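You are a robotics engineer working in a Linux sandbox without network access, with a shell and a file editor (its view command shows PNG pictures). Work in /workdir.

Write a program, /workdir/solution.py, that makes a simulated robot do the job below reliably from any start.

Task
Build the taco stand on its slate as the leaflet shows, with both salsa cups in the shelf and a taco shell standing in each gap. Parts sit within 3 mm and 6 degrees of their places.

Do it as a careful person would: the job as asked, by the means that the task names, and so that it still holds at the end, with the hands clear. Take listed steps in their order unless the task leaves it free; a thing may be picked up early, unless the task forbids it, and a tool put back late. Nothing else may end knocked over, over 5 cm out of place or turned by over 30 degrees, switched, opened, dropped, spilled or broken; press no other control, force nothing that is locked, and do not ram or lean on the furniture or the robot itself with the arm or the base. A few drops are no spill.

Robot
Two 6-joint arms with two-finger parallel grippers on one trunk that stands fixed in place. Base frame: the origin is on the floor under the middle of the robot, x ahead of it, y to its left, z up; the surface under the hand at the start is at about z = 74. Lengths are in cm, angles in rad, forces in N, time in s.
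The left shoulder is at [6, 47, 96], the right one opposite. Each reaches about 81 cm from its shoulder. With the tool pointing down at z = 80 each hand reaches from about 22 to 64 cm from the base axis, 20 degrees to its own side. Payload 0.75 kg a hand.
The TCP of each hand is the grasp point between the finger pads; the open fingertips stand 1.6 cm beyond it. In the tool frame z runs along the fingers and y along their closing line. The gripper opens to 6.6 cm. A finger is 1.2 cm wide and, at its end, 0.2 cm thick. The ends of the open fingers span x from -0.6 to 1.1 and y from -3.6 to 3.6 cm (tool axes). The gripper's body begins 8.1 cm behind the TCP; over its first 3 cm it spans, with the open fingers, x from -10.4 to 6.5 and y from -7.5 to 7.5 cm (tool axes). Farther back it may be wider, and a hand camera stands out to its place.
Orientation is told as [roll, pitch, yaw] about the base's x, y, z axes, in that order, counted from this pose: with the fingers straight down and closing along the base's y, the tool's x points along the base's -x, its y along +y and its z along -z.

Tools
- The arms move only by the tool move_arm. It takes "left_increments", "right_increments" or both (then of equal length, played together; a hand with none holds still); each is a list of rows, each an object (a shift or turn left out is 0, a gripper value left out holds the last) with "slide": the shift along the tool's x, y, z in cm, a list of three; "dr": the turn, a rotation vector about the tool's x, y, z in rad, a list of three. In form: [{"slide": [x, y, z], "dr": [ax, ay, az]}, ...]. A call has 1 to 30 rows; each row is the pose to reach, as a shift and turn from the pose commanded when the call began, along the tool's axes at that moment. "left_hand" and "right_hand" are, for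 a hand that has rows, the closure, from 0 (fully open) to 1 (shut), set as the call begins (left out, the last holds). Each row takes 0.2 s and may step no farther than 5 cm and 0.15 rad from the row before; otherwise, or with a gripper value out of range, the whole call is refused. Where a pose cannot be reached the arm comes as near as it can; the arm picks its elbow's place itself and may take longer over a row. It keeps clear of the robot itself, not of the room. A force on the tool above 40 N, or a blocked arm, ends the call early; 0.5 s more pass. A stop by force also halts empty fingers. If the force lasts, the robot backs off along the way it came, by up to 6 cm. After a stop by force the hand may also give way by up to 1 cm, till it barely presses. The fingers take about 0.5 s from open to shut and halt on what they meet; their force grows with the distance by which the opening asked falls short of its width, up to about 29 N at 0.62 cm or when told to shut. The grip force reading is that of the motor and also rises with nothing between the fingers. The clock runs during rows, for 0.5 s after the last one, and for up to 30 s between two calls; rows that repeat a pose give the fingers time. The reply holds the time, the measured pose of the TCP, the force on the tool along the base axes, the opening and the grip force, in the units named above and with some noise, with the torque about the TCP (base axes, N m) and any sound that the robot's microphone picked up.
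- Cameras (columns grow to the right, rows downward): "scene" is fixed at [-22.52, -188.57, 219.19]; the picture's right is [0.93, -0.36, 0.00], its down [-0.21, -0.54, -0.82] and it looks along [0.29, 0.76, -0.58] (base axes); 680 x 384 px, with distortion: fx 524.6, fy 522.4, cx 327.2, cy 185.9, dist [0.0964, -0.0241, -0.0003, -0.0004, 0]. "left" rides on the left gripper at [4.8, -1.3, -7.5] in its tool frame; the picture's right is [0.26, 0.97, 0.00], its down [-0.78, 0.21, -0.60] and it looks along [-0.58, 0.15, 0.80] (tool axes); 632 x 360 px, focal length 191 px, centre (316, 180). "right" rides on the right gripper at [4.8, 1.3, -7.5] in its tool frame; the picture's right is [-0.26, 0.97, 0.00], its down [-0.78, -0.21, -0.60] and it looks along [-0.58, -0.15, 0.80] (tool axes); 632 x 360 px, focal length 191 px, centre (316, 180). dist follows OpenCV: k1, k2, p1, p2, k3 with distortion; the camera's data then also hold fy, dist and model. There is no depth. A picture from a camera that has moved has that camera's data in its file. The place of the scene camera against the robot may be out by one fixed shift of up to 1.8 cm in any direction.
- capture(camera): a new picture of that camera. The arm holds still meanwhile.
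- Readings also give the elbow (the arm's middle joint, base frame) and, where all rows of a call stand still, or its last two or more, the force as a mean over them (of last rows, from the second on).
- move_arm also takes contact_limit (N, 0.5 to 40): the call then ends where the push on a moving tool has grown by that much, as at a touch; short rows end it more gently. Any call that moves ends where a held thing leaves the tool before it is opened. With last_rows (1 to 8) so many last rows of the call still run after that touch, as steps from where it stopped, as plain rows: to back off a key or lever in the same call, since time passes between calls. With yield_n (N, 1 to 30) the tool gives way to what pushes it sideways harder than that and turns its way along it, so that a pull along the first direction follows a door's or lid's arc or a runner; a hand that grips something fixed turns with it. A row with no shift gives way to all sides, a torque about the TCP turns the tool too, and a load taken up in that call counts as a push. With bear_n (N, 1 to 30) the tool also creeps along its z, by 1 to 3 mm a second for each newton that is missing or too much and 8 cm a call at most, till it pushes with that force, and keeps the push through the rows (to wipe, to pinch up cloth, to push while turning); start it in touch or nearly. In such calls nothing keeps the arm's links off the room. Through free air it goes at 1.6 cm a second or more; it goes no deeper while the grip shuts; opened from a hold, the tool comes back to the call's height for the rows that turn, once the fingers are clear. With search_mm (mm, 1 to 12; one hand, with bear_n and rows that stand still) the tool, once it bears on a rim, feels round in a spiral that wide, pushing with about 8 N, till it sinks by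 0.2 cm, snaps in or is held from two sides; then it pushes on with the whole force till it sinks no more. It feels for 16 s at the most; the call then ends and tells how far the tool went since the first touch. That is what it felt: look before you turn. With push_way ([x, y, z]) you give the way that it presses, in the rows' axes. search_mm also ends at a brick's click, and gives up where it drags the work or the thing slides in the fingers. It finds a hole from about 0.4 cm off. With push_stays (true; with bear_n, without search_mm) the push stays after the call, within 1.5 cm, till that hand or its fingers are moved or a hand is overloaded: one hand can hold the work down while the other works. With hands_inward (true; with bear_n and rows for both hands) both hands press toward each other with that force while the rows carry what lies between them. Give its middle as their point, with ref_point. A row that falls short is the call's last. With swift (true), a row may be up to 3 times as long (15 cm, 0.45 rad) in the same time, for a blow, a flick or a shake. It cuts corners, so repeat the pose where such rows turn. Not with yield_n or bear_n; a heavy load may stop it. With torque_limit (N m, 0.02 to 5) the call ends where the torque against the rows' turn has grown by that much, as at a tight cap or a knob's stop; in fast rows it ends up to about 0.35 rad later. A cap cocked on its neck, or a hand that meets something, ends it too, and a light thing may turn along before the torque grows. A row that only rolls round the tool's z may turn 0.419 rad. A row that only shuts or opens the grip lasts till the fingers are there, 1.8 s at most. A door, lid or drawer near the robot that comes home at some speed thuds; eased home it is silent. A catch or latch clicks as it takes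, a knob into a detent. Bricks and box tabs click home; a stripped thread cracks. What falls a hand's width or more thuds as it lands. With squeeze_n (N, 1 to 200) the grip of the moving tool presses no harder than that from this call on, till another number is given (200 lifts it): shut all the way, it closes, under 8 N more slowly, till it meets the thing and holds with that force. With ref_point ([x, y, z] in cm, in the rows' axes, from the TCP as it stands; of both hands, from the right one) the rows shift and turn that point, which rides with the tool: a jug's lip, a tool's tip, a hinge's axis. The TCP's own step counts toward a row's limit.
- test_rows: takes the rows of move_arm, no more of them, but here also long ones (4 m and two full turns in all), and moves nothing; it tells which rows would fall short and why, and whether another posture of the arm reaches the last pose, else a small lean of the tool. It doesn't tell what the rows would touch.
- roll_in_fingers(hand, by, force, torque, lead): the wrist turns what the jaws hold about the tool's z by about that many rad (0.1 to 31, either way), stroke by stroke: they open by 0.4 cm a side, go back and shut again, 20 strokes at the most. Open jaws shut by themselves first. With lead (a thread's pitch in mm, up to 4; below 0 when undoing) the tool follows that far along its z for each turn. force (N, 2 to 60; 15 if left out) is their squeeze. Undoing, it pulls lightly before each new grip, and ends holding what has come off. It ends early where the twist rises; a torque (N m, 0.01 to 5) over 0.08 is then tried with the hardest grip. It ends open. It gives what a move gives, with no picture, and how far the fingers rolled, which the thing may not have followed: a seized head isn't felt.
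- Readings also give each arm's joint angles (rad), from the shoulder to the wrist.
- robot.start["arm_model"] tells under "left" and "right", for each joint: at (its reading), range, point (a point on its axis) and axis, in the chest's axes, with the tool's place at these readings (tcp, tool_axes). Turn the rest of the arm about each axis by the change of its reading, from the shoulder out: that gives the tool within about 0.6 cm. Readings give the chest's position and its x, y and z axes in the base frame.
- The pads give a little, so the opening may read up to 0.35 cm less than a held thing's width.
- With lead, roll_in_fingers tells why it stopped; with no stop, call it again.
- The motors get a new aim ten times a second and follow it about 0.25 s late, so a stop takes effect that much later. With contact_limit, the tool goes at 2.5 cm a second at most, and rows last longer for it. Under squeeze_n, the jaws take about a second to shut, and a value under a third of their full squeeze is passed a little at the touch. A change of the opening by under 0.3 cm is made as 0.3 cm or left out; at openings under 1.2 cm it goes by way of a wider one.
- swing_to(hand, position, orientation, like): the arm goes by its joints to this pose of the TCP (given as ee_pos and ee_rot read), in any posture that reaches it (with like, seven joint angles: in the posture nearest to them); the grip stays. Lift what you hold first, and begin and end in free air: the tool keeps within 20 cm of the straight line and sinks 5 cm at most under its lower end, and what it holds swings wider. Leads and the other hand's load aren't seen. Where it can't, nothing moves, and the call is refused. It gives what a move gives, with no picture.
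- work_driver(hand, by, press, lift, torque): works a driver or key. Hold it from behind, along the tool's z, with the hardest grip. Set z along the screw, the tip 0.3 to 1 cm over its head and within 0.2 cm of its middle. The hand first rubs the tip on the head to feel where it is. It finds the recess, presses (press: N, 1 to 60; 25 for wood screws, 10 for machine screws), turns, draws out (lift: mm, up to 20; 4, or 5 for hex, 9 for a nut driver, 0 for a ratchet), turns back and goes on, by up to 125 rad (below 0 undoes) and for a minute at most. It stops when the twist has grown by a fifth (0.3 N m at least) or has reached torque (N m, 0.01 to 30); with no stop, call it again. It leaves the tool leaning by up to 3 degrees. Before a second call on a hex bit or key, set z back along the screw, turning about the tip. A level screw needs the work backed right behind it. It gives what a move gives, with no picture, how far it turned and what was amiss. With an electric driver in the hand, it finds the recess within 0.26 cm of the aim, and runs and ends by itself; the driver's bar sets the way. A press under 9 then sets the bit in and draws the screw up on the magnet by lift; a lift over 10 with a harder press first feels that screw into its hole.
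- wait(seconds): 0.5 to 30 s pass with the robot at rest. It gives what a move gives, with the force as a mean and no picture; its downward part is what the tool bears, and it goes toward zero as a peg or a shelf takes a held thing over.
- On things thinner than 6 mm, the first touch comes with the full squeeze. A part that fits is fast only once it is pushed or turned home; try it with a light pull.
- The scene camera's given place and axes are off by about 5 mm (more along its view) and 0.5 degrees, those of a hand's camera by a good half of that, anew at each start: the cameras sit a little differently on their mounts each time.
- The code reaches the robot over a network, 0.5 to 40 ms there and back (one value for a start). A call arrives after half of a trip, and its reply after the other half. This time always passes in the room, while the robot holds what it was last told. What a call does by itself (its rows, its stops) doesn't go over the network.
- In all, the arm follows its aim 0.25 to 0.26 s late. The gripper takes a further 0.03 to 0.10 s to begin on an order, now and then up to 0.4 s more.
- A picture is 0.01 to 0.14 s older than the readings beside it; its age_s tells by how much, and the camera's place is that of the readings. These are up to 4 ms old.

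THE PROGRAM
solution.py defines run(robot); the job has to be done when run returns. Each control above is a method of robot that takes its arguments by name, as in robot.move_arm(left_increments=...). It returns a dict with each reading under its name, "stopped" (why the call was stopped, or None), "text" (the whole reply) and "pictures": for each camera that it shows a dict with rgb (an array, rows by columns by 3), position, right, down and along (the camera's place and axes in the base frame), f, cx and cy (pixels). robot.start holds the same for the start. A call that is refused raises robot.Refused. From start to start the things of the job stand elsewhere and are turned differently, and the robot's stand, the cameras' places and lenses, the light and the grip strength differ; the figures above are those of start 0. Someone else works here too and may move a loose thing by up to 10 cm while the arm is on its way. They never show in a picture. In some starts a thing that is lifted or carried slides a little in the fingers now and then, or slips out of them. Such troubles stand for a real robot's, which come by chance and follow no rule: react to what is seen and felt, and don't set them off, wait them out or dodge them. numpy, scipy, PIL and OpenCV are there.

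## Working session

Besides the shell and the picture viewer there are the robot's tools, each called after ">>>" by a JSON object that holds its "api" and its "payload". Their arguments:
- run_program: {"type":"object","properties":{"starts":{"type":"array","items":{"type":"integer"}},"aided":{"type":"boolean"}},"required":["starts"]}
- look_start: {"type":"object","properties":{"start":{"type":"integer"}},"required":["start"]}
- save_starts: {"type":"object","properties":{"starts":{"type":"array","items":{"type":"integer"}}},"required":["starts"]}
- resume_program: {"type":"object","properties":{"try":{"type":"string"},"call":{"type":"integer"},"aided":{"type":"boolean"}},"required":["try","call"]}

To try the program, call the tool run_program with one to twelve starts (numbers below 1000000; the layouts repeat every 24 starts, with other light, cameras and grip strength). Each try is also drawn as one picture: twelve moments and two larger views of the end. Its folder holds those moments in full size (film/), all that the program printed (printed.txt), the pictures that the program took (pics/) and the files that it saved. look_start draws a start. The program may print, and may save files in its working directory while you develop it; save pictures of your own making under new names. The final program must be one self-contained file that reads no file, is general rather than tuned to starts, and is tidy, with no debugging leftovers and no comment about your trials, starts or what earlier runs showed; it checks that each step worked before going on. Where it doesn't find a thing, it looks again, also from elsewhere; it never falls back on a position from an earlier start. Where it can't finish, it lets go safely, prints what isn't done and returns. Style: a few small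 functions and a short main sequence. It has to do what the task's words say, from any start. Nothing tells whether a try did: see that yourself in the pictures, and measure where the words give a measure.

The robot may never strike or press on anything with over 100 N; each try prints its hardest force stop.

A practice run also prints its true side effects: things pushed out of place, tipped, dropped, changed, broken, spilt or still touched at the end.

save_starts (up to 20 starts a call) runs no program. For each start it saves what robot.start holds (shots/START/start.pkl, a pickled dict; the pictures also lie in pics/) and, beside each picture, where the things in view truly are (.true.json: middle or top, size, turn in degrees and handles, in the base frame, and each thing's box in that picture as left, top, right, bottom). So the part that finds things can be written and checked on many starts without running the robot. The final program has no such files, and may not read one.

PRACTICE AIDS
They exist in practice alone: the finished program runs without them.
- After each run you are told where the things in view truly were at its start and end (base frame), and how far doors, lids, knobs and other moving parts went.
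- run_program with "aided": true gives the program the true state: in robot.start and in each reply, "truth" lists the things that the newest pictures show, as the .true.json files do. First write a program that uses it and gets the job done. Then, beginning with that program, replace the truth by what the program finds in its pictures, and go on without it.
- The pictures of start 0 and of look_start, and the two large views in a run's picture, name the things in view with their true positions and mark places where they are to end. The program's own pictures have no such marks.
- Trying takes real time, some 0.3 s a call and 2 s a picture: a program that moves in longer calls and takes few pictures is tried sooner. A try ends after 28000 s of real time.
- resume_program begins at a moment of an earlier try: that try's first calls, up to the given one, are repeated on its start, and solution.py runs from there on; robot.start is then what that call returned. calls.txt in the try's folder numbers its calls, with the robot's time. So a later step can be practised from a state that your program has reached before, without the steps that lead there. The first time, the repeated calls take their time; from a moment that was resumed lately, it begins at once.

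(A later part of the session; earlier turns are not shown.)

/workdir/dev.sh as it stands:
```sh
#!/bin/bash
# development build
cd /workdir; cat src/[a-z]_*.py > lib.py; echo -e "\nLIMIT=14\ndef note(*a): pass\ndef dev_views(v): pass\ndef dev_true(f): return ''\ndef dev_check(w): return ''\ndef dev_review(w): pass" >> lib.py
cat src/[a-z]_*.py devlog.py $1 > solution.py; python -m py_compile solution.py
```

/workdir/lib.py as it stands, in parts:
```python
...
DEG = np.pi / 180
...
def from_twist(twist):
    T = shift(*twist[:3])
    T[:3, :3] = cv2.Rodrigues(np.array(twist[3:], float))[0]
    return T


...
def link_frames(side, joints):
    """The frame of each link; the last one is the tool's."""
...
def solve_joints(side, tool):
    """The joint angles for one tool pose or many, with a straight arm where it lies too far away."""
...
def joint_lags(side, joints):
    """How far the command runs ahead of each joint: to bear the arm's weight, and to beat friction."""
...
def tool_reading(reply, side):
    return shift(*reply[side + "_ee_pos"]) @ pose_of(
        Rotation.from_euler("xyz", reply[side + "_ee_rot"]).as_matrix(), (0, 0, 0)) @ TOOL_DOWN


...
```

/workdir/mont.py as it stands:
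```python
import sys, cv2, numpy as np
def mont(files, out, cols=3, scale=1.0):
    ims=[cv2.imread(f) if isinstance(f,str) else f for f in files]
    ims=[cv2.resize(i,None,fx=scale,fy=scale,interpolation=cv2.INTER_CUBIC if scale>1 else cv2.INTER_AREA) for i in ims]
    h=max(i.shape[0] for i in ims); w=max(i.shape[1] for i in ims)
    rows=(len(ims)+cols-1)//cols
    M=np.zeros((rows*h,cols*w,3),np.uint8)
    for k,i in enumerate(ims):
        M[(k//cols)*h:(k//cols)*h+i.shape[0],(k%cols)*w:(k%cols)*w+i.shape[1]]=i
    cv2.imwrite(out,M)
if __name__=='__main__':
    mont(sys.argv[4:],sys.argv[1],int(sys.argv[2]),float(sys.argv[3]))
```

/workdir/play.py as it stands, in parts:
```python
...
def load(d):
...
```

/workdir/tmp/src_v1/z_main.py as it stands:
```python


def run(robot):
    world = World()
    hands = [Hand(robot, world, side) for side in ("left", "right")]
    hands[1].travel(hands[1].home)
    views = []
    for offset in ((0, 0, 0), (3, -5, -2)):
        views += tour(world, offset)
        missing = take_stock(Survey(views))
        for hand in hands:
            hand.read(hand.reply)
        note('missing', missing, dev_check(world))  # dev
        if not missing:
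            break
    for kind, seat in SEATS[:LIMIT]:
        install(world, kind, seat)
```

```bash
cd /workdir && cat src/i_skills.py src/z_main.py
```

```text
# ---------------------------------------------------------------- looking

SURVEY = {"left": [((38, 8, 104), (50, 4)), ((31, 10, 106), (27, 8)), ((34, 26, 108), (26, 26)),
                   ((38, 26, 107), (42, 26)), ((44, 28, 107), (56, 28))],
          "right": [((38, -12, 105), (50, -8)), ((34, -14, 108), (27, -14)), ((34, -46, 108), (26, -46)),
                    ((40, -44, 107), (42, -44)), ((48, -52, 107), (57, -52)), ((47, -26, 107), (59, -26))]}
PINCH_DOUBT = spread(0.15, 0.03, 0.15, 0.5, 2, 0.5)
SPAN_DOUBT = spread(0.15, 0.06, 0.15, 2, 2, 2)
SLIP_DOUBT = spread(0.25, 0.02, 0.25, 0.3, 3, 0.3)
NUDGE_DOUBT = spread(0.25, 0.25, 0.02, 0.3, 0.3, 2)


def tour(hand, stops):
    """Pictures from several stops, each an eye point and a point on the table."""
    views = []
    for eye, target in stops:
        hand.travel(hand.within_reach(hand.aimed(eye, (*target, TABLE_Z))))
        views.append(hand.photograph())
        views[-1].find_fingers()
    hand.travel(hand.home)
    return views


def look(hands, things):
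    views = [hand.photograph() for hand in hands]
    for view in views:
        view.hand.tool.loosen(PLAY_DOUBT)
        view.settle()
        view.study(things)
    note('look', *(f"| {v.hand.side[0]} " + ' '.join(f'{t.kind[:3]}{m.quality:.2f}/{m.count}' for t, m in v.matches.items() if m) for v in views))  # dev
    dev_views(views)  # dev
    return views


def watch_load(hand, eyes, things=(), slip=0.15):
    """Measures anew how the part sits in the jaws. Gives the views, or None where they do not show it."""
    if not hand.spans(hand.grasp):
        raise Trouble(f"the {hand.load.kind} is gone from the {hand.side} hand")
    for doubt in (slip * SLIP_DOUBT, 4 * SLIP_DOUBT + SPAN_DOUBT, 25 * SLIP_DOUBT):
        hand.load.loosen(doubt, hand.tool.pose())
        views = look(eyes, [*things, hand.load])
        if any(view.shows(hand.load) for view in views):
            return views
        if len(eyes) == 1 and not things:
            return None
    raise Trouble(f"the {hand.load.kind} is not seen in the {hand.side} hand")


def neighbours(part):
    return [thing for thing in part.world.without(part)
            if thing.kind != "leaflet" and norm(thing.middle() - part.middle()) < 10 + thing.shape.radius]


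# ---------------------------------------------------------------- handling

def shut_on(hand, part, grasp):
    """Shuts the jaws, which centre the part between them."""
    off = to_twist(inverse(approach_of(part.pose(), grasp)) @ hand.tool.pose())
    hand.grasp = grasp
    hand.grip(0, SQUEEZE[part.kind])
    note('shut', part.kind, hand.side, 'off', off[:3], off[3:] / DEG, 'width', hand.opening, 'F', hand.force)  # dev
    if not hand.spans(grasp):
        raise Trouble(f"the jaws did not shut on the {part.kind}")
    part.reset(hand.tool, inverse(grasp.pose @ from_twist(off * [1, 0, 1, 0, 1, 0])), np.zeros((6, 6)))
    part.loosen(SPAN_DOUBT if grasp.width > 1 else PINCH_DOUBT, hand.tool.pose())
    hand.load = part


def pick_up(hold):
    hand, part = hold.hand, hold.part
    hand.other.travel(hand.other.home)
    hand.travel(hand.within_reach(backed(approach_of(part.pose(), hold.grasp), 8)))
    part.unsettle(NUDGE_DOUBT)
    for distance in (4, 0):
        if not look([hand], neighbours(part) + [part])[0].shows(part):
            raise Trouble(f"the {part.kind} is not where it was")
        if distance:
            hand.grip(gap_for(hold.grasp))
        hand.settle(backed(approach_of(part.pose(), hold.grasp), distance), 0.25)
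    shut_on(hand, part, hold.grasp)
    hand.glide([hand.within_reach(shift(z=3) @ hand.tool.pose())], 0.7)
    watch_load(hand, [hand], slip=1)


def hand_over(hold, meeting):
    taker, giver, part = hold.hand, hold.hand.other, hold.hand.other.load
    giver.travel(meeting @ inverse(part.local))
    taker.travel(part.pose() @ hold.grasp.pose @ shift(z=-8))
    watch_load(giver, [giver, taker], slip=1)
    taker.grip(gap_for(hold.grasp))
    taker.settle(part.pose() @ hold.grasp.pose @ shift(z=-4), 0.25)
    watch_load(giver, [giver, taker], slip=0.05)
    taker.settle(part.pose() @ hold.grasp.pose, 0.2)
    shut_on(taker, part, hold.grasp)
    giver.load = None
    giver.grip(gap_for(giver.grasp))
    giver.glide([giver.tool.pose() @ shift(z=-6)])
    watch_load(taker, [taker, giver], slip=1)
    go_home(giver)


def go_home(hand):
    hand.travel(hand.home)
    if not hand.load and hand.opening < FULL_OPENING - 0.3:
        hand.grip(FULL_OPENING)


def back_off(hand):
    """Leaves whatever the hand is at, by the freest of the straight ways."""
    room, tool = hand.room(), hand.tool.pose()
    if not hand.load and hand.grasp and hand.opening < gap_for(hand.grasp, 0.5):
        hand.grip(max(gap_for(hand.grasp, 0.9), hand.opening + 0.9))
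    if room.clearance(hand.bulk()) < 2:
        ways = [shift(z=5) @ tool] if hand.load else [backed(tool, 5), tool @ shift(z=-5), shift(z=5) @ tool]
        hand.glide([max(map(hand.within_reach, ways), key=lambda way: sum(
            room.clearance(hand.bulk(hand.solve(blend(tool, way, share))), 0.8) for share in (0.3, 0.6, 1)))], 0.7)


def put_down(hand):
    """Leaves the held part on a free spot of the table, standing if the arm can do that."""
    part, room = hand.load, Room(hand.world.without(hand.load))
    taken = cKDTree(np.concatenate(room.clouds)[:, :2])
    for lie in (EYE, UPRIGHT, inverse(UPRIGHT), turn("x", np.pi)):
        poses = [rested(part.shape, shift(x, y, TABLE_Z) @ turn("z", yaw) @ lie @ shift(*-part.shape.middle), np.inf)
                 for x, y, yaw in product((30, 37, 44), range(-48, 40, 6), np.arange(0, 360, 45) * DEG)]
        poses = [pose for pose in poses if taken.query(apply(pose, part.shape.points[::10])[:, :2])[0].min() > 2.5]
        if holds := holds_of(part, poses, [hand.present_grasp()], room, 0.9, [hand]):
            pose = min(holds, key=lambda hold: hold.cost).pose
            hand.travel(shift(z=3) @ pose @ inverse(part.local))
            watch_load(hand, [hand])
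            hand.glide([pose @ inverse(part.local)], 0.4)
            return let_go(hand, None)
    raise Trouble(f"there is no room to put the {part.kind} down")


def let_go(hand, support):
    part, hand.load = hand.load, None
    part.attach(support, spread(0.1, 0.1, 0.15, 1.5, 1, 1))
    hand.grip(gap_for(hand.grasp, 0.9))
    hand.glide([hand.within_reach(backed(hand.tool.pose(), 4))], 0.8)


# ---------------------------------------------------------------- setting a part in

Stage = namedtuple("Stage", "level floor aside sweep")
HOVER = {"rail": 1.3, "divider": 3.1, "shelf": 1.3, "cup": 4.0, "shell": 0.8}
# A divider goes down a little aside, so that the rails' slots take it first, and then slides onto its notches.
# Cups and shells stop short of the ground, which would drag them off the middle.
STAGES = {"rail": [Stage(0.1, -0.25, 0, (0, 1, 0))], "shelf": [Stage(0.1, -0.25, 0, (1, 0, 0))],
          "divider": [Stage(SLOT_DEPTH + 0.22, SLOT_DEPTH - 0.13, 0.45, (0, 1, 0)), Stage(0.1, -0.25, 0, (1, 0, 0))],
          "cup": [Stage(0.45, 0.22, 0, (0.5, 0.5, 0))], "shell": [Stage(0.45, 0.22, 0, (0, 0, 0))]}
LETTING_HEIGHT = 0.12


class Fitting:
    """Brings a held part into its seat on the slate."""

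    def __init__(self, hand, seat, place):
        self.hand, self.part, self.seat, self.slate = hand, hand.load, seat, hand.world.slate
        self.local, self.stand = inverse(self.slate.pose()) @ place, stand_of(hand.world)
        self.feet, self.eyes = self.part.shape.feet, [hand]

    def place(self):
        return self.slate.pose() @ self.local

    def tool_for(self, x=0.0, y=0.0, z=0.0):
        return self.place() @ shift(x, y, z) @ inverse(self.part.local)

    def offset(self):
        return inverse(self.place()) @ self.part.pose()

    def height(self):
        return self.offset()[2, 3]

    def watch(self, slip):
        views = watch_load(self.hand, self.eyes, self.stand, slip)
        note('  off', self.offset()[:3, 3], to_twist(self.offset())[3:] / DEG, dev_true(self))  # dev
        if not any(view.shows(thing) for view in views for thing in self.stand if thing.kind != "rail"):
            raise Trouble("the stand is not where it was")

    def arrive(self):
        """Holds the part over its seat, with the other hand's camera looking on from the side."""
        hand, hover = self.hand, HOVER[self.part.kind]
        hand.travel(hand.within_reach(self.tool_for(z=hover + 3)))
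        tools = [self.tool_for(z=hover), self.tool_for(z=hover + 3), self.tool_for(), backed(self.tool_for(), 6)]
        if (pose := watching_pose(hand.other, self.part, self.place(), self.stand, tools)) is not None:
            hand.other.travel(pose)
            self.eyes = [hand.other, hand]
        self.watch(1)
        hulls = hand.hulls(hand.solve(self.tool_for()), gap_for(hand.grasp, 0.9))
        if hand.strain(self.tool_for(), -0.03) == np.inf or Room(hand.world.without(self.part)).clearance(hulls) < -0.15:
            raise Trouble(f"the {self.part.kind} has slid too far in the jaws")

    def line_up(self):
        aim = np.array([STAGES[self.part.kind][0].aside, 0, HOVER[self.part.kind]])
        for _ in range(3):
            self.hand.glide([self.tool_for(*aim)], 0.6)
            self.watch(0.03)
            if norm((apply(self.offset(), self.feet) - self.feet - aim)[:, :2]).max() < 0.22:
                return

    def nudged(self, joints, offset):
        return self.hand.nudged(joints, apply(self.place(), self.feet), self.place()[:3, :3] @ offset)

    def press(self, aim, sweep):
        """Bears down toward the aim and sweeps from side to side, so that the part finds its way."""
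        joints = self.hand.solve(self.tool_for(*aim))
        if sweep.any():
            self.hand.follow([self.nudged(joints, sweep * side) for side in (0, -1, 1, 0)], 0.12, free=False)
        else:
            self.hand.follow([joints], 0.25, free=False)
        note('  press', aim, 'w %.2f' % norm(sweep), self.offset()[:3, 3], to_twist(self.offset())[3:] / DEG, 'F', self.hand.force)  # dev

    def sink(self, stage):
        """Lowers the part step by step to the level of a stage, feeling about where it stalls."""
        stalls, aim, lead, height = 0, np.array([stage.aside, 0.0]), 0, self.height()
        while height > stage.level + 0.12 * bool(stalls) and stalls < 4:
            step = 0.45 if stalls else max(0.65, 0.3 * height)
            self.press(np.r_[aim + lead, max(height - step, stage.floor)], np.multiply(stage.sweep, stalls and 0.05 + 0.15 * stalls))
            stalls, height = stalls + 1 if height - self.height() < 0.25 else 0, self.height()
            lead = np.clip(lead + 0.5 * np.clip(aim - self.offset()[:2, 3], -0.3, 0.3), -0.5, 0.5)
        return stalls < 4

    def centre(self):
        """Brings a part that no slot guides to the middle of its seat, just off the ground."""
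        for _ in range(4):
            error = [0, 0, LETTING_HEIGHT] - self.offset()[:3, 3]
            if norm(error * [1, 1, 0.5]) < 0.045 or norm(error) > 0.8:
                return
            self.hand.follow([self.nudged(self.hand.joints, error)], 0.2)
            note('  centre', error, '->', self.offset()[:3, 3], to_twist(self.offset())[3:] / DEG)  # dev

    def lower(self):
        all(self.sink(stage) for stage in STAGES[self.part.kind])
        self.hand.ease()
        self.watch(0.3)
        if self.part.kind in FREE_STANDING:
            self.centre()
            self.watch(0.03)
            self.centre()
        return sits(self.part, self.seat, 0.25)

    def fit(self):
        self.arrive()
        for _ in range(4):
            self.line_up()
            if self.lower():
                break
        else:
            raise Trouble(f"the {self.part.kind} does not go in")
        let_go(self.hand, self.slate)
        self.slate.loosen(spread(0.05, 0.05, 0, 0, 0, 0.15))
        views = look(self.eyes, self.stand + [self.part])
        note('SET', self.part.kind, self.offset()[:3, 3], to_twist(self.offset())[3:] / DEG, dev_true(self))  # dev
        if not any(view.shows(self.part) for view in views):
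            raise Trouble(f"the {self.part.kind} did not stay in its place")
        go_home(self.hand)


# ---------------------------------------------------------------- the job

TOUR_OFFSETS = [(0, 0, 0), (3, -5, -2), (-3, 5, 1)]
PATIENCE = 6


def free_hands(world):
    return [hand for hand in world.hands if not hand.load]


def loose_parts(world):
    """The parts that lie or stand about, or stand free in their seats."""
    return [thing for thing in world.without(*(hand.load for hand in world.hands))
            if thing.kind in COUNTS and (thing.kind in FREE_STANDING or not thing.seat)]


def withdraw(world):
    """Takes both hands home, wherever a step broke off. A part that is still held stays in the hand."""
    for hand in sorted(world.hands, key=lambda hand: hand.load is not None):
        hand.ease()
        if hand.load and not hand.spans(hand.grasp):
            world.forget(hand.load)
            hand.load = None
        back_off(hand)
    for hand in sorted(world.hands, key=lambda hand: distance_between(hand.tool.pose(), hand.home), reverse=True):
        go_home(hand)


def take_stock(world, views):
    """Brings the world up to date with these views."""
    for part in loose_parts(world):
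        part.unsettle(NUDGE_DOUBT)
    survey = Survey(views)
    find_slate(survey)
    if not world.all("leaflet"):
        find_leaflet(survey)
    for part in loose_parts(world):
        if not survey.shows(part):
            world.forget(part)
    find_parts(survey)
    for part in loose_parts(world):
        part.seat = None
        for seat in open_seats(world):
            if seat.kind == part.kind and sits(part, seat, 0.28):
                record(part, seat)
    note('STOCK missing', missing(world), 'open', len(open_seats(world)), dev_check(world))  # dev


def survey_table(world, setbacks):
    """Looks the table over, and again from other places while a part is missing."""
    views = []
    for offset in np.roll(TOUR_OFFSETS, -setbacks, 0):
        for hand in free_hands(world):
            views += tour(hand, [(eye + offset, target) for eye, target in SURVEY[hand.side]])
        take_stock(world, views)
        if not missing(world):
            return


def candidates(world, kind):
    """The parts to choose from: the one in hand, else those that lie on the stand, else all of the kind."""
    parts = [part for part in world.all(kind) if not part.seat]
    strays = [part for part in parts if np.all(abs(apply(inverse(world.slate.pose()), part.middle())[:2]) < [17, 9.5])]
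    if not parts:
        raise Trouble(f"a {kind} is not to be found")
    return [hand.load for hand in world.hands if hand.load] or strays or parts


def install(world, seat, shuffle):
    """Takes a part to its seat. One that ends up off the middle is set anew."""
    for play in (0.17, 0.22, 0.28):
        route = plan(candidates(world, seat.kind), world.slate.pose() @ seat.local, shuffle)
        note('PLAN', seat.kind, route[0][0].part.middle(), *('%s %.1f tilt %d w %.1f%s' % (h.hand.side, h.cost, np.degrees(np.arccos(-h.grasp.pose[2, 2])), h.grasp.width, ' meet' * (m is not None)) for h, m in route))  # dev
        for hold, meeting in route:
            if meeting is not None:
                hand_over(hold, meeting)
            elif not hold.hand.load:
                pick_up(hold)
        part = hold.hand.load
        Fitting(hold.hand, seat, hold.pose).fit()
        if sits(part, seat, play):
            note('DONE', part.kind)  # dev
            return record(part, seat)
    raise Trouble(f"the {seat.kind} does not sit right")


def review(world):
    """Looks the finished stand over from close by."""
    views, slate = [], world.slate.pose()
    withdraw(world)
    for hand, way in zip(world.hands, (-1, 1)):
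        views += tour(hand, [(apply(slate, np.array(eye) * [way, 1, 1]), apply(slate, np.array([way * x, 0, 0]))[:2])
                             for eye, x in (((4, -14, 26), 3), ((20, -10, 26), 7))])
    take_stock(world, views)
    dev_review(world)  # dev
    if open_seats(world):
        raise Trouble("a part has not stayed in its place")


def build(world, setbacks):
    """Goes on with the job from whatever state it is in. After setbacks it tries other holds."""
    random = np.random.default_rng(setbacks)

    def shuffle(holds):
        return [hold._replace(cost=hold.cost + max(setbacks - 1, 0) * random.random()) for hold in holds]
    withdraw(world)
    survey_table(world, setbacks)
    for hand in world.hands:
        if hand.load and setbacks % 3 == 0:
            put_down(hand)
    held = [hand.load.kind for hand in world.hands if hand.load]
    for seat in sorted(open_seats(world), key=lambda seat: seat.kind not in held):
        if len(SEATS) - len(open_seats(world)) >= LIMIT: return  # dev
        install(world, seat, shuffle)
        setbacks = 0
    review(world)


def give_up(world):
    try:
        withdraw(world)
        for hand in world.hands:
            if hand.load:
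                put_down(hand)
                go_home(hand)
    except Trouble as trouble:
        print("Stopped where it is:", trouble)
    print("Not done:", ", ".join(seat.kind for seat in open_seats(world)) or "the last check")


def run(robot):
    world = World()
    for side in ("left", "right"):
        Hand(robot, world, side)
    setbacks, fewest_open = 0, len(SEATS)
    while setbacks <= PATIENCE:
        try:
            build(world, setbacks)
            return print("The taco stand is built.")
        except Trouble as trouble:
            print("Setback:", trouble)
            note('TROUBLE', trouble)  # dev
        setbacks = 1 if len(open_seats(world)) < fewest_open else setbacks + 1
        fewest_open = min(fewest_open, len(open_seats(world)))
    give_up(world)
```

```bash
cd /workdir && cat devlog.py tl.sh tb.sh fin.py; cat cupfit.py | head -40; ls runs runs/014*
```

```text
# ================= development wrapper (not part of the final program)
import pickle, time, traceback
LIMIT = 14
class Recorder:
    def __init__(s, robot):
        s.robot, s.Refused, s.log, s.t0, s.notes, s.views = robot, robot.Refused, [], time.time(), [], []
        s.start = s.last = robot.start; s.truth = robot.start.get('truth'); s.log.append(('start', {}, s.pack(robot.start))); s.now = 0; s.shots = 0; s.fresh = []
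    def pack(s, r):
        r = dict(r)
        if r.get('pictures'):
            r['pictures'] = {k: {**p, 'rgb': None} for k, p in r['pictures'].items()}
        return r
    def __getattr__(s, name):
        def call(**kw):
            r = getattr(s.robot, name)(**kw); s.log.append((name, kw, s.pack(r)))
            if r.get('truth'): s.truth = r['truth']
            s.now = r.get('time_s', s.now)
            if name != 'capture': s.last = r; s.fresh = []
            else: s.fresh = s.fresh + (r.get('truth') or [])
            if r.get('stopped'): note('STOPPED', r['stopped'])
            if 'heard' in r.get('text', ''): note('SOUND', [l for l in r['text'].split('\n') if 'heard' in l])
            return r
        return call
REC = None
OFFLINE = False
KIND = {'slate base': 'slate', 'slotted rail': 'rail', 'green divider': 'divider', 'red cup shelf': 'shelf', 'salsa cup': 'cup', 'taco shell': 'shell'}
def note(*a):
    line = ('[%d %.0fs] ' % (len(REC.log) - 1, REC.now) if REC else '') + ' '.join(' '.join(map(str, a)).split(' '))
    line = line.replace('  ', ' ').replace('  ', ' ').replace('[ ', '[')
    if REC: REC.notes.append(line)
    if OFFLINE or not REC: print(line)
def dev_views(views):
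    for k, v in enumerate(views):
        REC.views.append((len(REC.log) - len(views) + k, v.camera, [(t.kind, t.pose(), v.matches[t] and v.matches[t].quality) for t in v.matches], [(h.tool.pose(), h.opening) for h in v.world.hands]))
def dev_true(f):
    S = [t for t in REC.fresh if t['name'] == 'slate base']; P = [t for t in REC.fresh if KIND.get(t['name']) == f.part.kind]
    if not S or not P: return ''
    T = shift(*S[0]['centre'][:2], 74) @ turn('z', S[0]['yaw'] * DEG); T = T @ turn('z', np.pi * (T[1, 0] > 0)) @ f.local
    mid = apply(f.offset(), f.part.shape.middle)
    t = min(P, key=lambda t: norm(apply(inverse(T), np.array(t['centre'])) - mid)); p = apply(inverse(T), np.array(t['centre']))
    return 'TRUE %s err %s tilt %s' % (p - f.part.shape.middle, mid - p, t['tilt'])
def dev_check(world):
    T = {(t['name'], tuple(t['centre'])) for n, kw, r in REC.log for t in r.get('truth') or []}; out = []
    for t in world.things:
        c = [norm(apply(t.pose(), t.shape.middle) - p) for n, p in T if KIND.get(n) == t.kind]
        if c: out.append((round(float(min(c)), 1), t.kind))
    return max(out, default='')
_run = run
def run(robot):
    global REC
    np.set_printoptions(precision=2, suppress=True, linewidth=200)
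    REC = Recorder(robot)
    try: _run(REC)
    except Exception: print(traceback.format_exc().strip().split('\n')[-1][:200]); note(traceback.format_exc())
    print('calls', len(REC.log), 'wall %.0f sim %.0f' % (time.time() - REC.t0, REC.now), 'done', sum('DONE' in n for n in REC.notes))
    if not OFFLINE:
        with open('log.pkl', 'wb') as f: pickle.dump(REC.log, f)
        with open('views.pkl', 'wb') as f: pickle.dump(REC.views, f)
        with open('notes.txt', 'w') as f: f.write('\n'.join(REC.notes) + '\n')
def dev_review(world):
    T = {}
    for n, kw, r in REC.log[-14:]:
        for t in r.get('truth') or []: T[(t['name'], tuple(t['centre']))] = t
    S = [t for t in T.values() if t['name'] == 'slate base']
    if not S: return
    P = shift(*S[0]['centre'][:2], 74) @ turn('z', S[0]['yaw'] * DEG); P = P @ turn('z', np.pi * (P[1, 0] > 0)); out = []
    for seat in SEATS:
        mid = apply(seat.local, SHAPES[seat.kind].middle); c = [apply(inverse(P), np.array(t['centre'])) - mid for t in T.values() if KIND.get(t['name']) == seat.kind]
        est = [apply(inverse(world.slate.pose()), t.middle()) - mid for t in world.things if t.seat is seat]
        out.append('%s%.2f/%.2f' % (seat.kind[0], min(map(norm, c), default=9), norm(est[0]) if est else 9))
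    note('REVIEW true/est', *out); print(*[o.split('/')[0] for o in out])
#!/bin/bash
# tl.sh run n : last n note lines
grep -v '^ \|^$\|Traceback' runs/$1/notes.txt | tail -${2:-8} | cut -c1-${3:-200}
#!/bin/bash
# tb.sh run pattern before after cols
grep -v '^ \|^$\|Traceback' runs/$1/notes.txt | grep -B${3:-3} -A${4:-1} -- "$2" | cut -c1-${5:-220}
"""true final offsets in the slate frame (x along, y across), with the slate's yaw refined"""
from lib import *
import pickle,sys,glob
np.set_printoptions(precision=2,suppress=True,linewidth=220,floatmode='fixed',sign=' ')
KIND={'slate base':'slate','slotted rail':'rail','green divider':'divider','red cup shelf':'shelf','salsa cup':'cup','taco shell':'shell'}
def final(d):
    L=pickle.load(open(d+'/log.pkl','rb')); seen=[]
    for n,kw,r in L[::-1]:
        for t in r.get('truth') or []:
            if t['name'] in KIND and not any(s['name']==t['name'] and norm(np.subtract(s['centre'],t['centre']))<1.5 for s in seen): seen.append(t)
    S=[t for t in seen if t['name']=='slate base'][0]; best=None
    for dy in np.linspace(-.5,.5,21):
        P=shift(*S['centre'][:2],74)@turn('z',(S['yaw']+dy)*DEG); P=P@turn('z',np.pi*(P[1,0]>0)); E=[]
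        for seat in SEATS:
            mid=apply(seat.local,SHAPES[seat.kind].middle); E.append(min((apply(inverse(P),np.array(t['centre']))-mid for t in seen if KIND[t['name']]==seat.kind),key=norm))
        E=np.array(E); c=np.var(E[2:8,1])+(dy/10)**2*.3
        if best is None or c<best[0]: best=(c,E,P)
    return best[1:]
if __name__=='__main__':
    A=[]
    for d in sys.argv[1:]:
        E,P=final(d); E[norm(E)>1]=np.nan; A.append(E)
        print(d[-7:],'x',(E[:,0]*100).round().astype(int).clip(-99,99),'y',(E[:,1]*100).round().astype(int).clip(-99,99),'max %.2f'%np.nanmax(norm(E[:,:2])))
    A=np.array(A)
    for k in(0,1,2): print('mean',np.nanmean(A[...,k],0)); print('std ',np.nanstd(A[...,k],0))
import sys,glob,pickle,re,numpy as np,logs
from lib import *
from ov import hulls_of
np.set_printoptions(precision=3,suppress=True,linewidth=200)
def cup(r0=1.6,r1=2.1,t=.22,rb=1.36,zb=.25,rim=.15,N=5,wall=-.25,inner=-.4,dark=-1.1,top=.1,ro=2.1,ri=1.88,zt=5):
    def ring(outer,inner,low,high,paint): return Prism([circle(outer),circle(inner)[::-1]],low,high,paint)
    zs=np.linspace(0,zt-rim,N+1); S=[]
    for a,b in zip(zs,zs[1:]):
        r=r0+(r1-r0)*(a+b)/10
        S+=[ring(r,r-.06,a,b,(wall,wall,-.03,.04)),ring(r-.06,r-t if a else rb,a,b,(inner,inner,-.06,.12))]
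    return Shape(S+[ring(ro,ri,zt-rim,zt,(top,top-.1,-.04,.08)),Prism([circle(rb)],0,.1,(wall,wall,-.03,.04)),Prism([circle(rb-.01)],.1,zb,(dark,dark,-.04,.08))])
S=[]
for d in sorted(glob.glob('runs/014_*')):
    V={v[0]:v for v in pickle.load(open(d+'/views.pkl','rb'))}; L=logs.load(d)
    for l in open(d+'/notes.txt'):
        m=re.match(r'\[(\d+) .*SET cup',l)
        for k in (int(m[1])-1,int(m[1])) if m else []:
            if k not in V: continue
            v=V[k]; slate=[T for kk,T,q in v[2] if kk=='slate'][0]; tool=min((T for T,o in v[3]),key=lambda T:T[2,3]+99*(T[1,3]>5))
            j=min((j for j,x in enumerate(v[2]) if x[0]=='cup'),key=lambda j:distance_between(v[2][j][1],tool))
            p=apply(inverse(slate)@v[2][j][1],np.array([0,0,3.])); n,kw,r=L[k]
            S.append((v,j,slate@shift(p[0],p[1],1.6),logs.pic(r['pictures'][kw['camera']])['rgb'].astype(np.float32),kw['camera']))
def score(shape,free=False):
    out=[]
    for v,j,T,rgb,side in S:
        others=[(SHAPES[k],P) for i,(k,P,q) in enumerate(v[2]) if i!=j]; hs=hulls_of(v)
        def ea(m):
            moved=[(shape,m@T)]; return visible_edges(v[1],moved,moved+others,hs)
        f=match_edges(rgb,v[1],T,spread(.1,.1,.2 if free else .02,.2,.2,.1),ea); out.append([side=='left',f.quality,f.twist[2]] if f else [side=='left',0,0])
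    out=np.array(out); return np.r_[out[out[:,0]==1,1:].mean(0),out[out[:,0]==0,1:].mean(0)]
if __name__=='__main__':
    P=eval(sys.argv[1]); print(len(S),'old',score(SHAPES['cup']),score(SHAPES['cup'],True)); b=score(cup(**P)); print('new',b,score(cup(**P),True))
    for k,d in eval(sys.argv[2]).items():
        r=[score(cup(**{**P,k:P[k]+s*d}))-b for s in(-1,1)]; print(k,P[k],'left %+.3f %+.3f  right %+.3f %+.3f'%(r[0][0],r[1][0],r[0][2],r[1][2]),flush=True)
runs:
002_start1
004_start1
005_start14
006_start10
006_start21
006_start22
007_start24
007_start25
007_start26
007_start27
007_start28
007_start29
007_start30
007_start31
007_start32
007_start33
007_start34
007_start35
008_start37
008_start40
008_start42
008_start43
008_start46
008_start47
009_start48
009_start52
009_start55
010_start48
010_start53
010_start55
011_start53
012_start49
012_start50
012_start52
012_start53
012_start54
012_start55
012_start57
012_start58
012_start59
012_start60
012_start62
012_start63
013_start48
014_start66
014_start67
014_start69
014_start70
014_start71
014_start72
014_start73
014_start74
014_start75
014_start78
014_start80
014_start85
015_start75
016_start75
017_start75

runs/014_start66:
calls.txt
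film
film.png
log.pkl
notes.txt
pics
printed.txt
solution.py
views.pkl

runs/014_start67:
calls.txt
film
film.png
log.pkl
notes.txt
pics
printed.txt
solution.py
views.pkl

runs/014_start69:
calls.txt
film
film.png
log.pkl
notes.txt
pics
printed.txt
solution.py
views.pkl

runs/014_start70:
calls.txt
film
film.png
log.pkl
notes.txt
pics
printed.txt
solution.py
views.pkl

runs/014_start71:
calls.txt
film
film.png
log.pkl
notes.txt
pics
printed.txt
solution.py
views.pkl

runs/014_start72:
calls.txt
film
film.png
log.pkl
notes.txt
pics
printed.txt
solution.py
views.pkl

runs/014_start73:
calls.txt
film
film.png
log.pkl
notes.txt
pics
printed.txt
solution.py
views.pkl

runs/014_start74:
calls.txt
film
film.png
log.pkl
notes.txt
pics
printed.txt
solution.py
views.pkl

runs/014_start75:
calls.txt
film
film.png
log.pkl
notes.txt
pics
printed.txt
solution.py
views.pkl

runs/014_start78:
calls.txt
film
film.png
log.pkl
notes.txt
pics
printed.txt
solution.py
views.pkl

runs/014_start80:
calls.txt
film
film.png
log.pkl
notes.txt
pics
printed.txt
solution.py
views.pkl

runs/014_start85:
calls.txt
film
film.png
log.pkl
notes.txt
pics
printed.txt
solution.py
views.pkl
```

```bash
cd /workdir && ./dev.sh && awk -F'[][ ]' '$2>=850 && $2<=905' runs/014_start71/notes.txt | cut -c1-190 | head -60; cat fo.py; cat logs.py
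```

```text
[850 1428s] look | l rai0.50/18 sla0.36/62 she0.64/52 she0.53/132 div0.58/43 she0.61/154 div0.53/65 she0.47/134 cup0.51/82 | r sla0.26/22 rai0.50/83 rai0.59/82 she0.61/220 she0.38/188 div0.5
[850 1428s] off [0.18 0.26 0.84] [0.15 0.03 0.08] TRUE [0.23 0.29 0.82] err [-0.04 -0.04 0.02] tilt 0
[853 1430s] look | l rai0.51/18 sla0.36/62 she0.64/52 she0.53/134 div0.58/44 she0.60/154 she0.47/134 div0.52/65 cup0.52/82 | r rai0.52/79 rai0.60/79 she0.60/217 div0.55/169 div0.33/129 she0.
[853 1430s] off [0.18 0.12 0.69] [-0.15 0.04 0.05] TRUE [0.25 0.19 0.62] err [-0.06 -0.07 0.07] tilt 0
[856 1432s] look | l rai0.48/18 sla0.35/62 she0.63/53 she0.53/133 div0.59/46 she0.59/154 she0.52/138 div0.52/65 cup0.50/83 | r rai0.50/86 rai0.58/85 she0.61/216 div0.56/170 div0.28/132 she0.
[856 1432s] off [0.22 0.23 0.63] [0.29 -0.27 -0.05] TRUE [0.23 0.29 0.62] err [-0.02 -0.08 0.02] tilt 0
[857 1433s] press [0. 0. 0.22] w 0.00 [0.06 0.19 0.61] [0.4 -0.24 0.05] F [9.7 6. 0.2]
[858 1434s] press [-0.03 -0.09 0.22] w 0.00 [0.09 -0.05 0.33] [0.06 -0.22 0.11] F [10.5 6.8 -0.2]
[861 1435s] look | l rai0.47/18 sla0.38/62 she0.64/53 she0.58/137 div0.59/52 she0.60/153 div0.52/66 cup0.50/83 cup0.57/35 she0.46/140 | r sla0.30/19 rai0.53/76 rai0.60/82 she0.63/217 div0.54
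[861 1435s] off [0.28 -0.01 0.06] [0.02 -0.25 -0.08] TRUE [0.3 -0. 0.02] err [-0.03 -0.01 0.04] tilt 0
[862 1437s] centre [-0.28 0.01 0.06] -> [0.42 0.11 0.98] [0.39 -0.77 -0.12]
[864 1437s] look | l rai0.51/17 sla0.37/60 she0.63/52 she0.50/132 div0.61/46 she0.60/153 she0.52/135 div0.52/65 cup0.51/82 | r rai0.51/78 rai0.59/85 she0.61/221 div0.53/168 div0.29/135 she0.
[864 1437s] off [0.54 0.17 0.96] [0.44 -0.96 -0.21] TRUE [0.57 0.16 0.92] err [-0.08 -0.02 0.04] tilt 1
[867 1439s] look | l rai0.51/17 sla0.37/60 she0.63/53 she0.49/131 div0.60/39 she0.60/153 she0.53/135 div0.52/64 cup0.48/82 | r sla0.22/26 rai0.51/76 rai0.57/81 she0.61/227 div0.52/165 div0.2
[867 1439s] off [0.37 0.15 1.32] [0.43 -0.46 0.02] TRUE [0.47 0.14 1.32] err [-0.12 -0.01 -0. ] tilt 0
[870 1441s] look | l rai0.52/17 sla0.38/59 she0.62/53 she0.55/134 div0.56/47 she0.60/153 she0.47/133 div0.53/65 cup0.48/82 | r rai0.57/75 rai0.62/75 she0.61/217 div0.54/167 div0.29/107 she0.
[870 1441s] off [0.12 -0.09 0.56] [-0.2 0.36 -0.23] TRUE [0.2 -0.02 0.52] err [-0.06 -0.05 0.04] tilt 0
[871 1442s] press [0. 0. 0.22] w 0.00 [0.04 -0.13 0.25] [-0.09 0.06 0.04] F [11.1 5.7 -1. ]
[874 1443s] look | l rai0.53/16 sla0.38/59 she0.64/53 she0.57/135 div0.58/53 she0.60/153 div0.53/65 cup0.48/83 cup0.60/31 she0.43/141 | r sla0.36/19 rai0.56/73 rai0.62/79 she0.64/208 div0.54
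[874 1443s] off [0.21 -0.1 0.08] [-0.19 0.11 -0.13] TRUE [0.32 -0.1 0.02] err [-0.1 0.01 0.06] tilt 0
[875 1445s] centre [-0.21 0.1 0.04] -> [0.23 0.16 0.8 ] [0.16 -0.36 -0.19]
[876 1447s] centre [-0.23 -0.16 -0.68] -> [0.04 0. 0.2 ] [-0.63 -0.4 -0.19]
[877 1448s] centre [-0.04 -0. -0.08] -> [0.14 -0.01 0.37] [-0.69 -0.63 -0.24]
[878 1450s] centre [-0.14 0.01 -0.25] -> [-0.02 0.05 0.11] [-0.91 -0.68 -0.09]
[880 1450s] look | l rai0.57/17 sla0.39/57 she0.66/53 she0.57/135 div0.59/53 she0.59/153 she0.45/145 div0.53/64 cup0.52/80 cup0.54/30 | r rai0.49/76 rai0.61/79 she0.63/193 div0.56/171 div0.3
[880 1450s] off [0.17 0.09 0.1 ] [-0.84 -0.73 -0.2 ] TRUE [0.15 0.17 0.02] err [-0.02 -0.03 0.08] tilt 1
[881 1452s] centre [-0.17 -0.09 0.02] -> [0.23 0.25 1.19] [-0.67 -1.35 -0.17]
[884 1454s] look | l rai0.60/17 sla0.38/57 she0.65/53 she0.53/134 div0.57/46 she0.59/152 she0.45/136 div0.54/65 cup0.51/82 | r sla0.19/17 rai0.52/79 rai0.59/78 she0.61/216 div0.55/160 div0.2
[884 1454s] off [-0.12 0.02 0.47] [-0.22 0.6 -0.09] TRUE [-0.12 0.01 0.42] err [0.03 0.02 0.05] tilt 0
[885 1455s] press [0. 0. 0.22] w 0.00 [0.05 -0. 0.44] [-0.05 -0.01 -0.11] F [9.5 4.2 -0.2]
[888 1456s] look | l rai0.56/17 sla0.38/57 she0.65/53 she0.59/136 div0.58/52 she0.59/151 div0.54/65 cup0.49/82 cup0.58/26 she0.47/146 | r sla0.34/17 rai0.49/77 rai0.60/80 she0.64/211 div0.55
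[888 1456s] off [0.11 0.02 0.21] [-0.18 -0.03 -0.21] TRUE [0.08 0.05 0.12] err [0.03 -0.02 0.1 ] tilt 0
[889 1457s] centre [-0.11 -0.02 -0.09] -> [0.15 0.12 0.95] [-0.13 -0.51 -0.22]
[891 1457s] look | l rai0.57/17 sla0.38/57 she0.64/53 she0.52/135 div0.58/46 she0.61/153 she0.51/131 div0.54/64 cup0.51/80 | r sla0.32/20 rai0.49/77 rai0.59/84 she0.61/221 div0.55/169 div0.3
[891 1457s] off [0.31 0.2 0.98] [0. -0.74 -0.3 ] TRUE [0.25 0.19 0.92] err [0.02 0.01 0.06] tilt 1
[894 1459s] look | l rai0.54/17 sla0.40/57 she0.66/53 she0.54/136 div0.54/44 she0.59/151 she0.48/131 div0.54/64 cup0.51/80 | r sla0.26/20 rai0.50/76 rai0.59/78 she0.60/218 div0.54/162 div0.3
[894 1459s] off [-0.04 0.14 0.84] [-0.06 0.18 0.03] TRUE [-0.04 0.13 0.72] err [0.01 0.02 0.12] tilt 0
[895 1461s] press [0. 0. 0.22] w 0.00 [0.04 0.06 0.62] [0.08 -0.26 0.21] F [7.2 2.4 -0.5]
[896 1462s] press [-0.02 -0.03 0.22] w 0.00 [-0.03 -0.04 0.18] [-0.15 0.04 0.12] F [1.1 0.7 0.7]
[899 1462s] look | l rai0.50/17 sla0.38/56 she0.65/53 she0.54/136 div0.60/48 she0.59/151 div0.54/64 cup0.51/80 she0.47/138 | r sla0.34/20 rai0.52/79 rai0.58/81 she0.60/219 div0.56/172 div0.2
[899 1462s] off [0.16 0.08 0.59] [-0.13 0.11 0.09] TRUE [0.18 0.07 0.52] err [-0.01 0.02 0.07] tilt 1
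[900 1464s] centre [-0.16 -0.08 -0.47] -> [0.27 0.1 1.07] [-0.17 -0.59 0.08]
[902 1464s] look | l rai0.48/17 sla0.39/57 she0.66/53 she0.53/131 div0.58/46 she0.59/152 she0.50/132 div0.55/63 cup0.52/81 | r sla0.24/20 rai0.48/75 rai0.58/80 she0.59/218 div0.55/167 div0.3
[902 1464s] off [0.43 0.17 1.1 ] [-0.14 -0.65 -0.02] TRUE [0.47 0.14 1.02] err [-0.07 0.04 0.08] tilt 1
[902 1464s] TROUBLE the shell does not go in
import pickle,sys,numpy as np
from lib import *
np.set_printoptions(precision=1,suppress=True,linewidth=220,sign=' ')
L=pickle.load(open(f'runs/{sys.argv[1]}/log.pkl','rb')); a,b=int(sys.argv[2]),int(sys.argv[3]); lim=float(sys.argv[4])
for k in range(a,min(b,len(L))):
    n,kw,r=L[k]
    if n=='capture' or not k: continue
    side='left' if 'left_increments' in kw else 'right'; F=np.array(r[side+'_wrist_force'])
    if norm(F)>lim or 'heard' in r['text']: print(k,side,len(kw[side+'_increments']),np.array(r[side+'_ee_pos']),'F',F,'w',r[side+'_gripper_width'],r[side+'_gripper_force'],[l for l in r['text'].split('\n') if 'heard' in l])
import pickle,cv2,numpy as np,glob,re
def load(d,pics=True):
    L=pickle.load(open(d+'/log.pkl','rb'))
    if pics:
        files={k:sorted(glob.glob(f'{d}/pics/*_{k}.png'),key=lambda f:int(f.split('/')[-1].split('_')[0])) for k in('left','right','scene')}
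        for n,kw,r in L:
            for k,p in (r.get('pictures') or {}).items(): p['file']=files[k].pop(0) if files[k] else None
    return L
def pic(p): return {**p,'rgb':cv2.imread(p['file'])[:,:,::-1].copy()}
def up(p): return cv2.rotate(cv2.imread(p['file']),cv2.ROTATE_180)
```

```bash
cd /workdir && for r in 66 69 85; do grep -B5 -A1 "no free way" runs/014_start$r/notes.txt | cut -c1-220; echo; done; cat rp.py | head -40; cat fake.py | head -50
```

```text
[522 922s] PLAN shell [41.77 -40.99 77.07] right 0.2 tilt 30 w 0.2 right 1.6 tilt 30 w 0.2
[525 930s] look | r she0.41/146 she0.53/69 she0.62/255
[528 934s] look | r she0.53/254
[530 938s] shut shell right off [0.09 0.04 -0.04] [-0.03 0.07 0.06] width 0.14 F [0.7 0.1 -0.2]
[532 940s] look | r she0.69/180
[532 940s] TROUBLE the right arm has no free way
[547 966s] STOCK missing [] open 3 (0.5, 'slate')

[411 675s] PLAN cup [40.35 -6.5 78.23] right 0.4 tilt 0 w 4.2 right 0.7 tilt 0 w 4.2
[414 685s] look | r sla0.59/172 rai0.56/84 rai0.58/78 she0.56/225 rai0.60/169 div0.48/117 div0.54/87 div0.51/46 she0.72/136 cup0.57/74 cup0.58/172
[417 689s] look | r sla0.64/125 rai0.56/90 rai0.65/57 she0.54/233 div0.53/126 div0.64/66 div0.66/34 rai0.52/135 cup0.51/40 she0.70/131 cup0.61/158
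[419 694s] shut cup right off [0.04 -0.07 -0.16] [0.23 0.1 -0. ] width 4.07 F [-1. -0.7 -0.3]
[421 697s] look | r cup0.50/133
[421 697s] TROUBLE the right arm has no free way
[436 725s] STOCK missing [] open 5 (0.4, 'shell')

[87 146s] press [0.07 -0.14 -0.12] w 0.35 [-0.21 0.09 0.32] [0.51 0.63 0.05] F [3.4 1.1 7.9]
[88 151s] press [0.17 -0.18 -0.13] w 0.50 [0.16 -0.03 0.23] [0.4 0.35 -0.03] F [5.7 3.3 -2.6]
[91 152s] look | l sla0.78/197 rai0.57/227 | r sla0.72/115 rai0.54/149
[91 152s] off [0.04 0.02 0.32] [0.25 1.24 -0.03] TRUE [-0.04 0.01 0.3 ] err [0.12 -0. 0.01] tilt 1
[91 152s] TROUBLE the rail does not go in
[94 157s] TROUBLE the right arm has no free way
[111 195s] STOCK missing [] open 14 (0.8, 'shell')

"""recorded tours of new runs -> world with views"""
from lib import *
import logs,glob,pickle,time,sys
from mont import mont
np.set_printoptions(precision=2,suppress=True,linewidth=200)
KIND={'slate base':'slate','slotted rail':'rail','green divider':'divider','red cup shelf':'shelf','salsa cup':'cup','taco shell':'shell'}
def replay(d,first=0,n=11,w=None,L=None):
    L=L or logs.load(d); R=type('R',(),{})(); R.start=L[0][2]
    if w is None: w=World(); [Hand(R,w,s) for s in('left','right')]
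    H={h.side:h for h in w.hands}; V=[]; TT={}
    for name,kw,r in L[max(first,1):]:
        if name=='capture':
            V.append(View(H[kw['camera']],logs.pic(r['pictures'][kw['camera']])))
            if first==0: V[-1].find_fingers()
            for t in r.get('truth') or []:
                if t['name'] in KIND: TT[(KIND[t['name']],*t['centre'])]=t
            if len(V)==n: break
        else:
            for h in H.values(): h.read(r)
    return w,V,TT
def draw(v,things=None,scale=1.0):
    im=cv2.resize(v.rgb[:,:,::-1].astype(np.uint8),None,fx=scale,fy=scale,interpolation=cv2.INTER_CUBIC)
    B=[t.body() for t in v.world.things]
    for t in things or v.world.things:
        e=visible_edges(v.camera,[t.body()],B,v.hulls); m=v.matches.get(t)
        for u in e.pixels: cv2.circle(im,tuple(int(x) for x in np.round(((u+.5)*scale-.5)*8)),5,(255,0,255) if m and m.quality>GOOD_MATCH[t.kind] else (0,255,255),-1,cv2.LINE_AA,3)
    return cv2.rotate(im,cv2.ROTATE_180)
def errors(w,TT):
    out=[]
    for k in TT:
        c=[norm(apply(t.pose(),t.shape.middle)-k[1:]) for t in w.all(k[0])]; out.append((round(min(c,default=99),1),k))
    return sorted(out)[::-1]
if __name__=='__main__':
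    for d in sys.argv[1:]:
        w,V,TT=replay(d); t0=time.time(); take_stock(w,V); L=w.all('leaflet')[0]
        print(d,missing(w),[(e,k[0]) for e,k in errors(w,TT)[:2]],'leaflet',L.middle(),'t %.0f'%(time.time()-t0),flush=True)
# kinematic stand-in for quick syntax checks
import pickle, numpy as np, sys
import solution as S
class Fake:
    class Refused(Exception): pass
    replay=True
    def __init__(s,i=0):
        s.start=pickle.load(open(f'shots/{i}/start.pkl','rb')); s.r=dict(s.start); s.T={k:S.tool_reading(s.start,k) for k in('left','right')}
    def move_arm(s,**kw):
        for k in s.T:
            rows=kw.get(k+'_increments')
            if rows:
                last=np.eye(4); assert len(rows)<=30
                for r in rows:
                    D=S.from_twist(np.r_[r['slide'],r['dr']]); t=S.to_twist(S.inverse(last)@D); last=D
                    assert S.norm(t[:3])<5 and S.norm(t[3:])<.15,t
                s.T[k]=s.T[k]@D; s.r['time_s']+=.5+.2*len(rows)
                s.r[k+'_ee_pos']=s.T[k][:3,3]; s.r[k+'_ee_rot']=S.Rotation.from_matrix((s.T[k]@S.TOOL_DOWN)[:3,:3]).as_euler('xyz')
        return {**s.r,'pictures':None}
    def capture(s,camera): return {'pictures':{camera:s.start['pictures'][camera]}}
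if __name__=="__main__": S.OFFLINE=True; S.run(Fake())
```

```bash
cd /workdir && cat > cmd.py <<'EOF'
"""commanded joints from a log, under 'after a stop the command is the reading'; residual against the sag model"""
import pickle,sys,numpy as np
from lib import *
np.set_printoptions(precision=2,suppress=True,linewidth=220,sign=' ',floatmode='fixed')
def commands(d,hyp='meas'):
    L=pickle.load(open(d+'/log.pkl','rb')); C={}; out=[]
    for s in('left','right'):
        q=solve_joints(s,tool_reading(L[0][2],s)); q[1]=np.pi-q[2]-q[4]; C[s]=link_frames(s,q)[-1]
    for k,(n,kw,r) in enumerate(L):
        if n!='move_arm': continue
        s='left' if 'left_increments' in kw else 'right'; row=kw[s+'_increments'][-1]
        C[s]=C[s]@from_twist(np.r_[row['slide'],row['dr']]); q=solve_joints(s,tool_reading(r,s))
        if r['stopped']: C[s]=link_frames(s,q+(joint_lags(s,q)[0] if hyp=='led' else 0))[-1]
        out.append((k,s,len(kw[s+'_increments']),solve_joints(s,C[s]),q,r))
    return out
if __name__=='__main__':
    a,b=int(sys.argv[2]),int(sys.argv[3])
    for k,s,n,c,q,r in commands('runs/'+sys.argv[1],sys.argv[4]):
        if a<=k<=b and s=='right': print(k,n,'c-q-sag',(c-q-joint_lags(s,q)[0])/DEG,'q',q/DEG,'F',np.round(r[s+'_wrist_force']),r['stopped'] or '')
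EOF
grep -n STOPPED runs/014_start71/notes.txt; python cmd.py 014_start71 840 902 meas | cut -c1-170
```

```text
249:[480 834s] STOPPED stopped in row 7 (right hand): the held thing left the tool; the commanded pose is now the measured one
840 6 c-q-sag [-0.04  0.54 -0.58 -0.28  0.41 -0.18] q [ -0.80  53.33  54.92   8.01  73.30 -13.93] F [ 8.00 -1.00  5.00] 
841 11 c-q-sag [ 0.02 -0.07  0.19 -0.40 -0.30  0.03] q [ -0.81  51.30  53.19   7.97  77.12 -13.54] F [ 7.00  0.00 -0.00] 
843 30 c-q-sag [-0.02  1.47 -0.62  0.10  0.00  0.03] q [ 29.17  30.22  62.19   2.21  78.63  41.56] F [-6.00 -4.00 -3.00] 
844 11 c-q-sag [-0.11 -0.18  0.76 -0.02 -0.59 -0.31] q [ 30.86  49.34  46.81   5.25  77.14  45.62] F [ 0.00  1.00  0.00] 
848 11 c-q-sag [-0.16 -0.83  1.98 -0.10 -1.33 -0.24] q [ 28.38  61.52  29.16  11.35  90.06  43.38] F [-0.00 -0.00 -1.00] 
851 4 c-q-sag [-0.09 -0.35  0.65 -0.02 -0.68 -0.08] q [ 28.36  61.06  30.32  11.15  89.41  43.21] F [-4.00 -2.00 -2.00] 
854 4 c-q-sag [-0.10 -0.14 -0.04 -0.26 -0.03  0.01] q [ 28.35  60.56  31.44  11.36  88.44  43.06] F [ 8.00  5.00  0.00] 
857 3 c-q-sag [-0.12 -1.08  0.57 -0.19 -0.52 -0.27] q [ 28.36  60.58  31.43  11.32  88.39  43.06] F [ 10.00   6.00   0.00] 
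858 3 c-q-sag [-0.22 -1.42  0.75 -0.14 -0.61 -0.20] q [ 28.28  60.48  32.14  11.08  88.04  42.87] F [10.00  7.00 -0.00] 
859 1 c-q-sag [-0.06  0.10 -0.80 -0.10  0.35 -0.08] q [ 28.25  60.44  32.77  11.08  87.45  42.84] F [ 9.00  5.00  1.00] 
862 5 c-q-sag [ 0.23  0.86 -0.11 -0.39 -0.08  0.19] q [ 28.25  60.25  31.32  10.94  88.32  43.07] F [ 5.00  3.00  1.00] 
865 4 c-q-sag [ 0.01  0.69 -0.33 -0.01  0.10  0.12] q [ 28.30  60.14  30.95  11.05  89.04  43.02] F [-3.00 -2.00 -1.00] 
868 7 c-q-sag [ 0.07  0.28 -0.90 -0.02  0.31  0.03] q [ 28.29  60.13  32.34  10.91  88.39  43.09] F [ 9.00  4.00  0.00] 
871 2 c-q-sag [ 0.23 -1.11  0.10 -0.24 -0.35 -0.05] q [ 28.35  60.01  33.19  10.76  87.37  42.81] F [11.00  6.00 -1.00] 
872 1 c-q-sag [ 0.04  0.38 -0.99 -0.17  0.44  0.01] q [ 28.32  59.83  33.88  10.81  86.90  42.80] F [ 0.00  0.00 -1.00] 
875 5 c-q-sag [ 0.10  0.81 -0.20 -0.24  0.04  0.03] q [ 28.51  59.83  32.48  10.62  87.63  43.17] F [ 6.00  2.00  0.00] 
876 7 c-q-sag [ 0.00  0.13  0.04 -0.02 -0.21 -0.10] q [ 28.79  59.90  33.38  10.00  87.11  43.41] F [-3.00 -2.00 -1.00] 
877 4 c-q-sag [ 0.07  0.25  0.22  0.03 -0.34 -0.12] q [ 28.80  59.84  33.10   9.80  87.30  43.52] F [-7.00 -5.00 -2.00] 
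878 5 c-q-sag [-0.03  0.19 -0.08 -0.03 -0.07  0.05] q [ 29.04  59.86  33.56   9.60  86.94  43.57] F [ 7.00  2.00  4.00] 
881 4 c-q-sag [ 0.01  0.98  0.45 -0.11 -0.45 -0.04] q [ 29.22  59.69  31.72   9.24  88.26  44.07] F [-9.00 -4.00 -1.00] 
882 7 c-q-sag [-0.07  0.43 -1.07 -0.21  0.28 -0.09] q [ 28.67  59.18  34.42  10.76  87.14  43.18] F [-5.00 -4.00 -1.00] 
885 2 c-q-sag [-0.01 -1.20  0.99 -0.22 -0.81 -0.39] q [ 28.64  59.24  34.23  10.42  86.66  43.10] F [10.00  4.00 -0.00] 
886 1 c-q-sag [-0.03  0.21 -0.46 -0.07  0.08 -0.11] q [ 28.66  59.28  34.62  10.37  86.49  43.19] F [-3.00 -4.00 -2.00] 
889 4 c-q-sag [-0.05  0.84  0.39  0.01 -0.56 -0.18] q [ 28.82  59.20  33.23  10.05  87.42  43.54] F [-8.00 -5.00 -1.00] 
892 4 c-q-sag [-0.18  0.44 -0.22 -0.11 -0.05 -0.14] q [ 28.79  59.20  33.57  10.52  87.65  43.18] F [ 6.00  4.00  1.00] 
895 3 c-q-sag [-0.25 -0.81  0.75 -0.12 -0.61 -0.18] q [ 28.76  59.08  34.16  10.22  86.72  42.90] F [ 7.00  2.00 -0.00] 
896 2 c-q-sag [-0.22  1.30  0.85  0.16 -0.59 -0.11] q [ 28.72  59.44  34.32  10.25  86.56  42.91] F [ 1.00  1.00  1.00] 
897 1 c-q-sag [-0.03 -0.05  1.38 -0.12 -1.18 -0.14] q [ 28.69  59.79  32.93  10.28  87.65  42.96] F [-7.00 -4.00 -1.00] 
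900 6 c-q-sag [-0.04  1.10  0.29  0.11 -0.35 -0.14] q [ 28.82  59.57  32.20   9.73  87.97  43.23] F [-9.00 -6.00 -1.00] 
```

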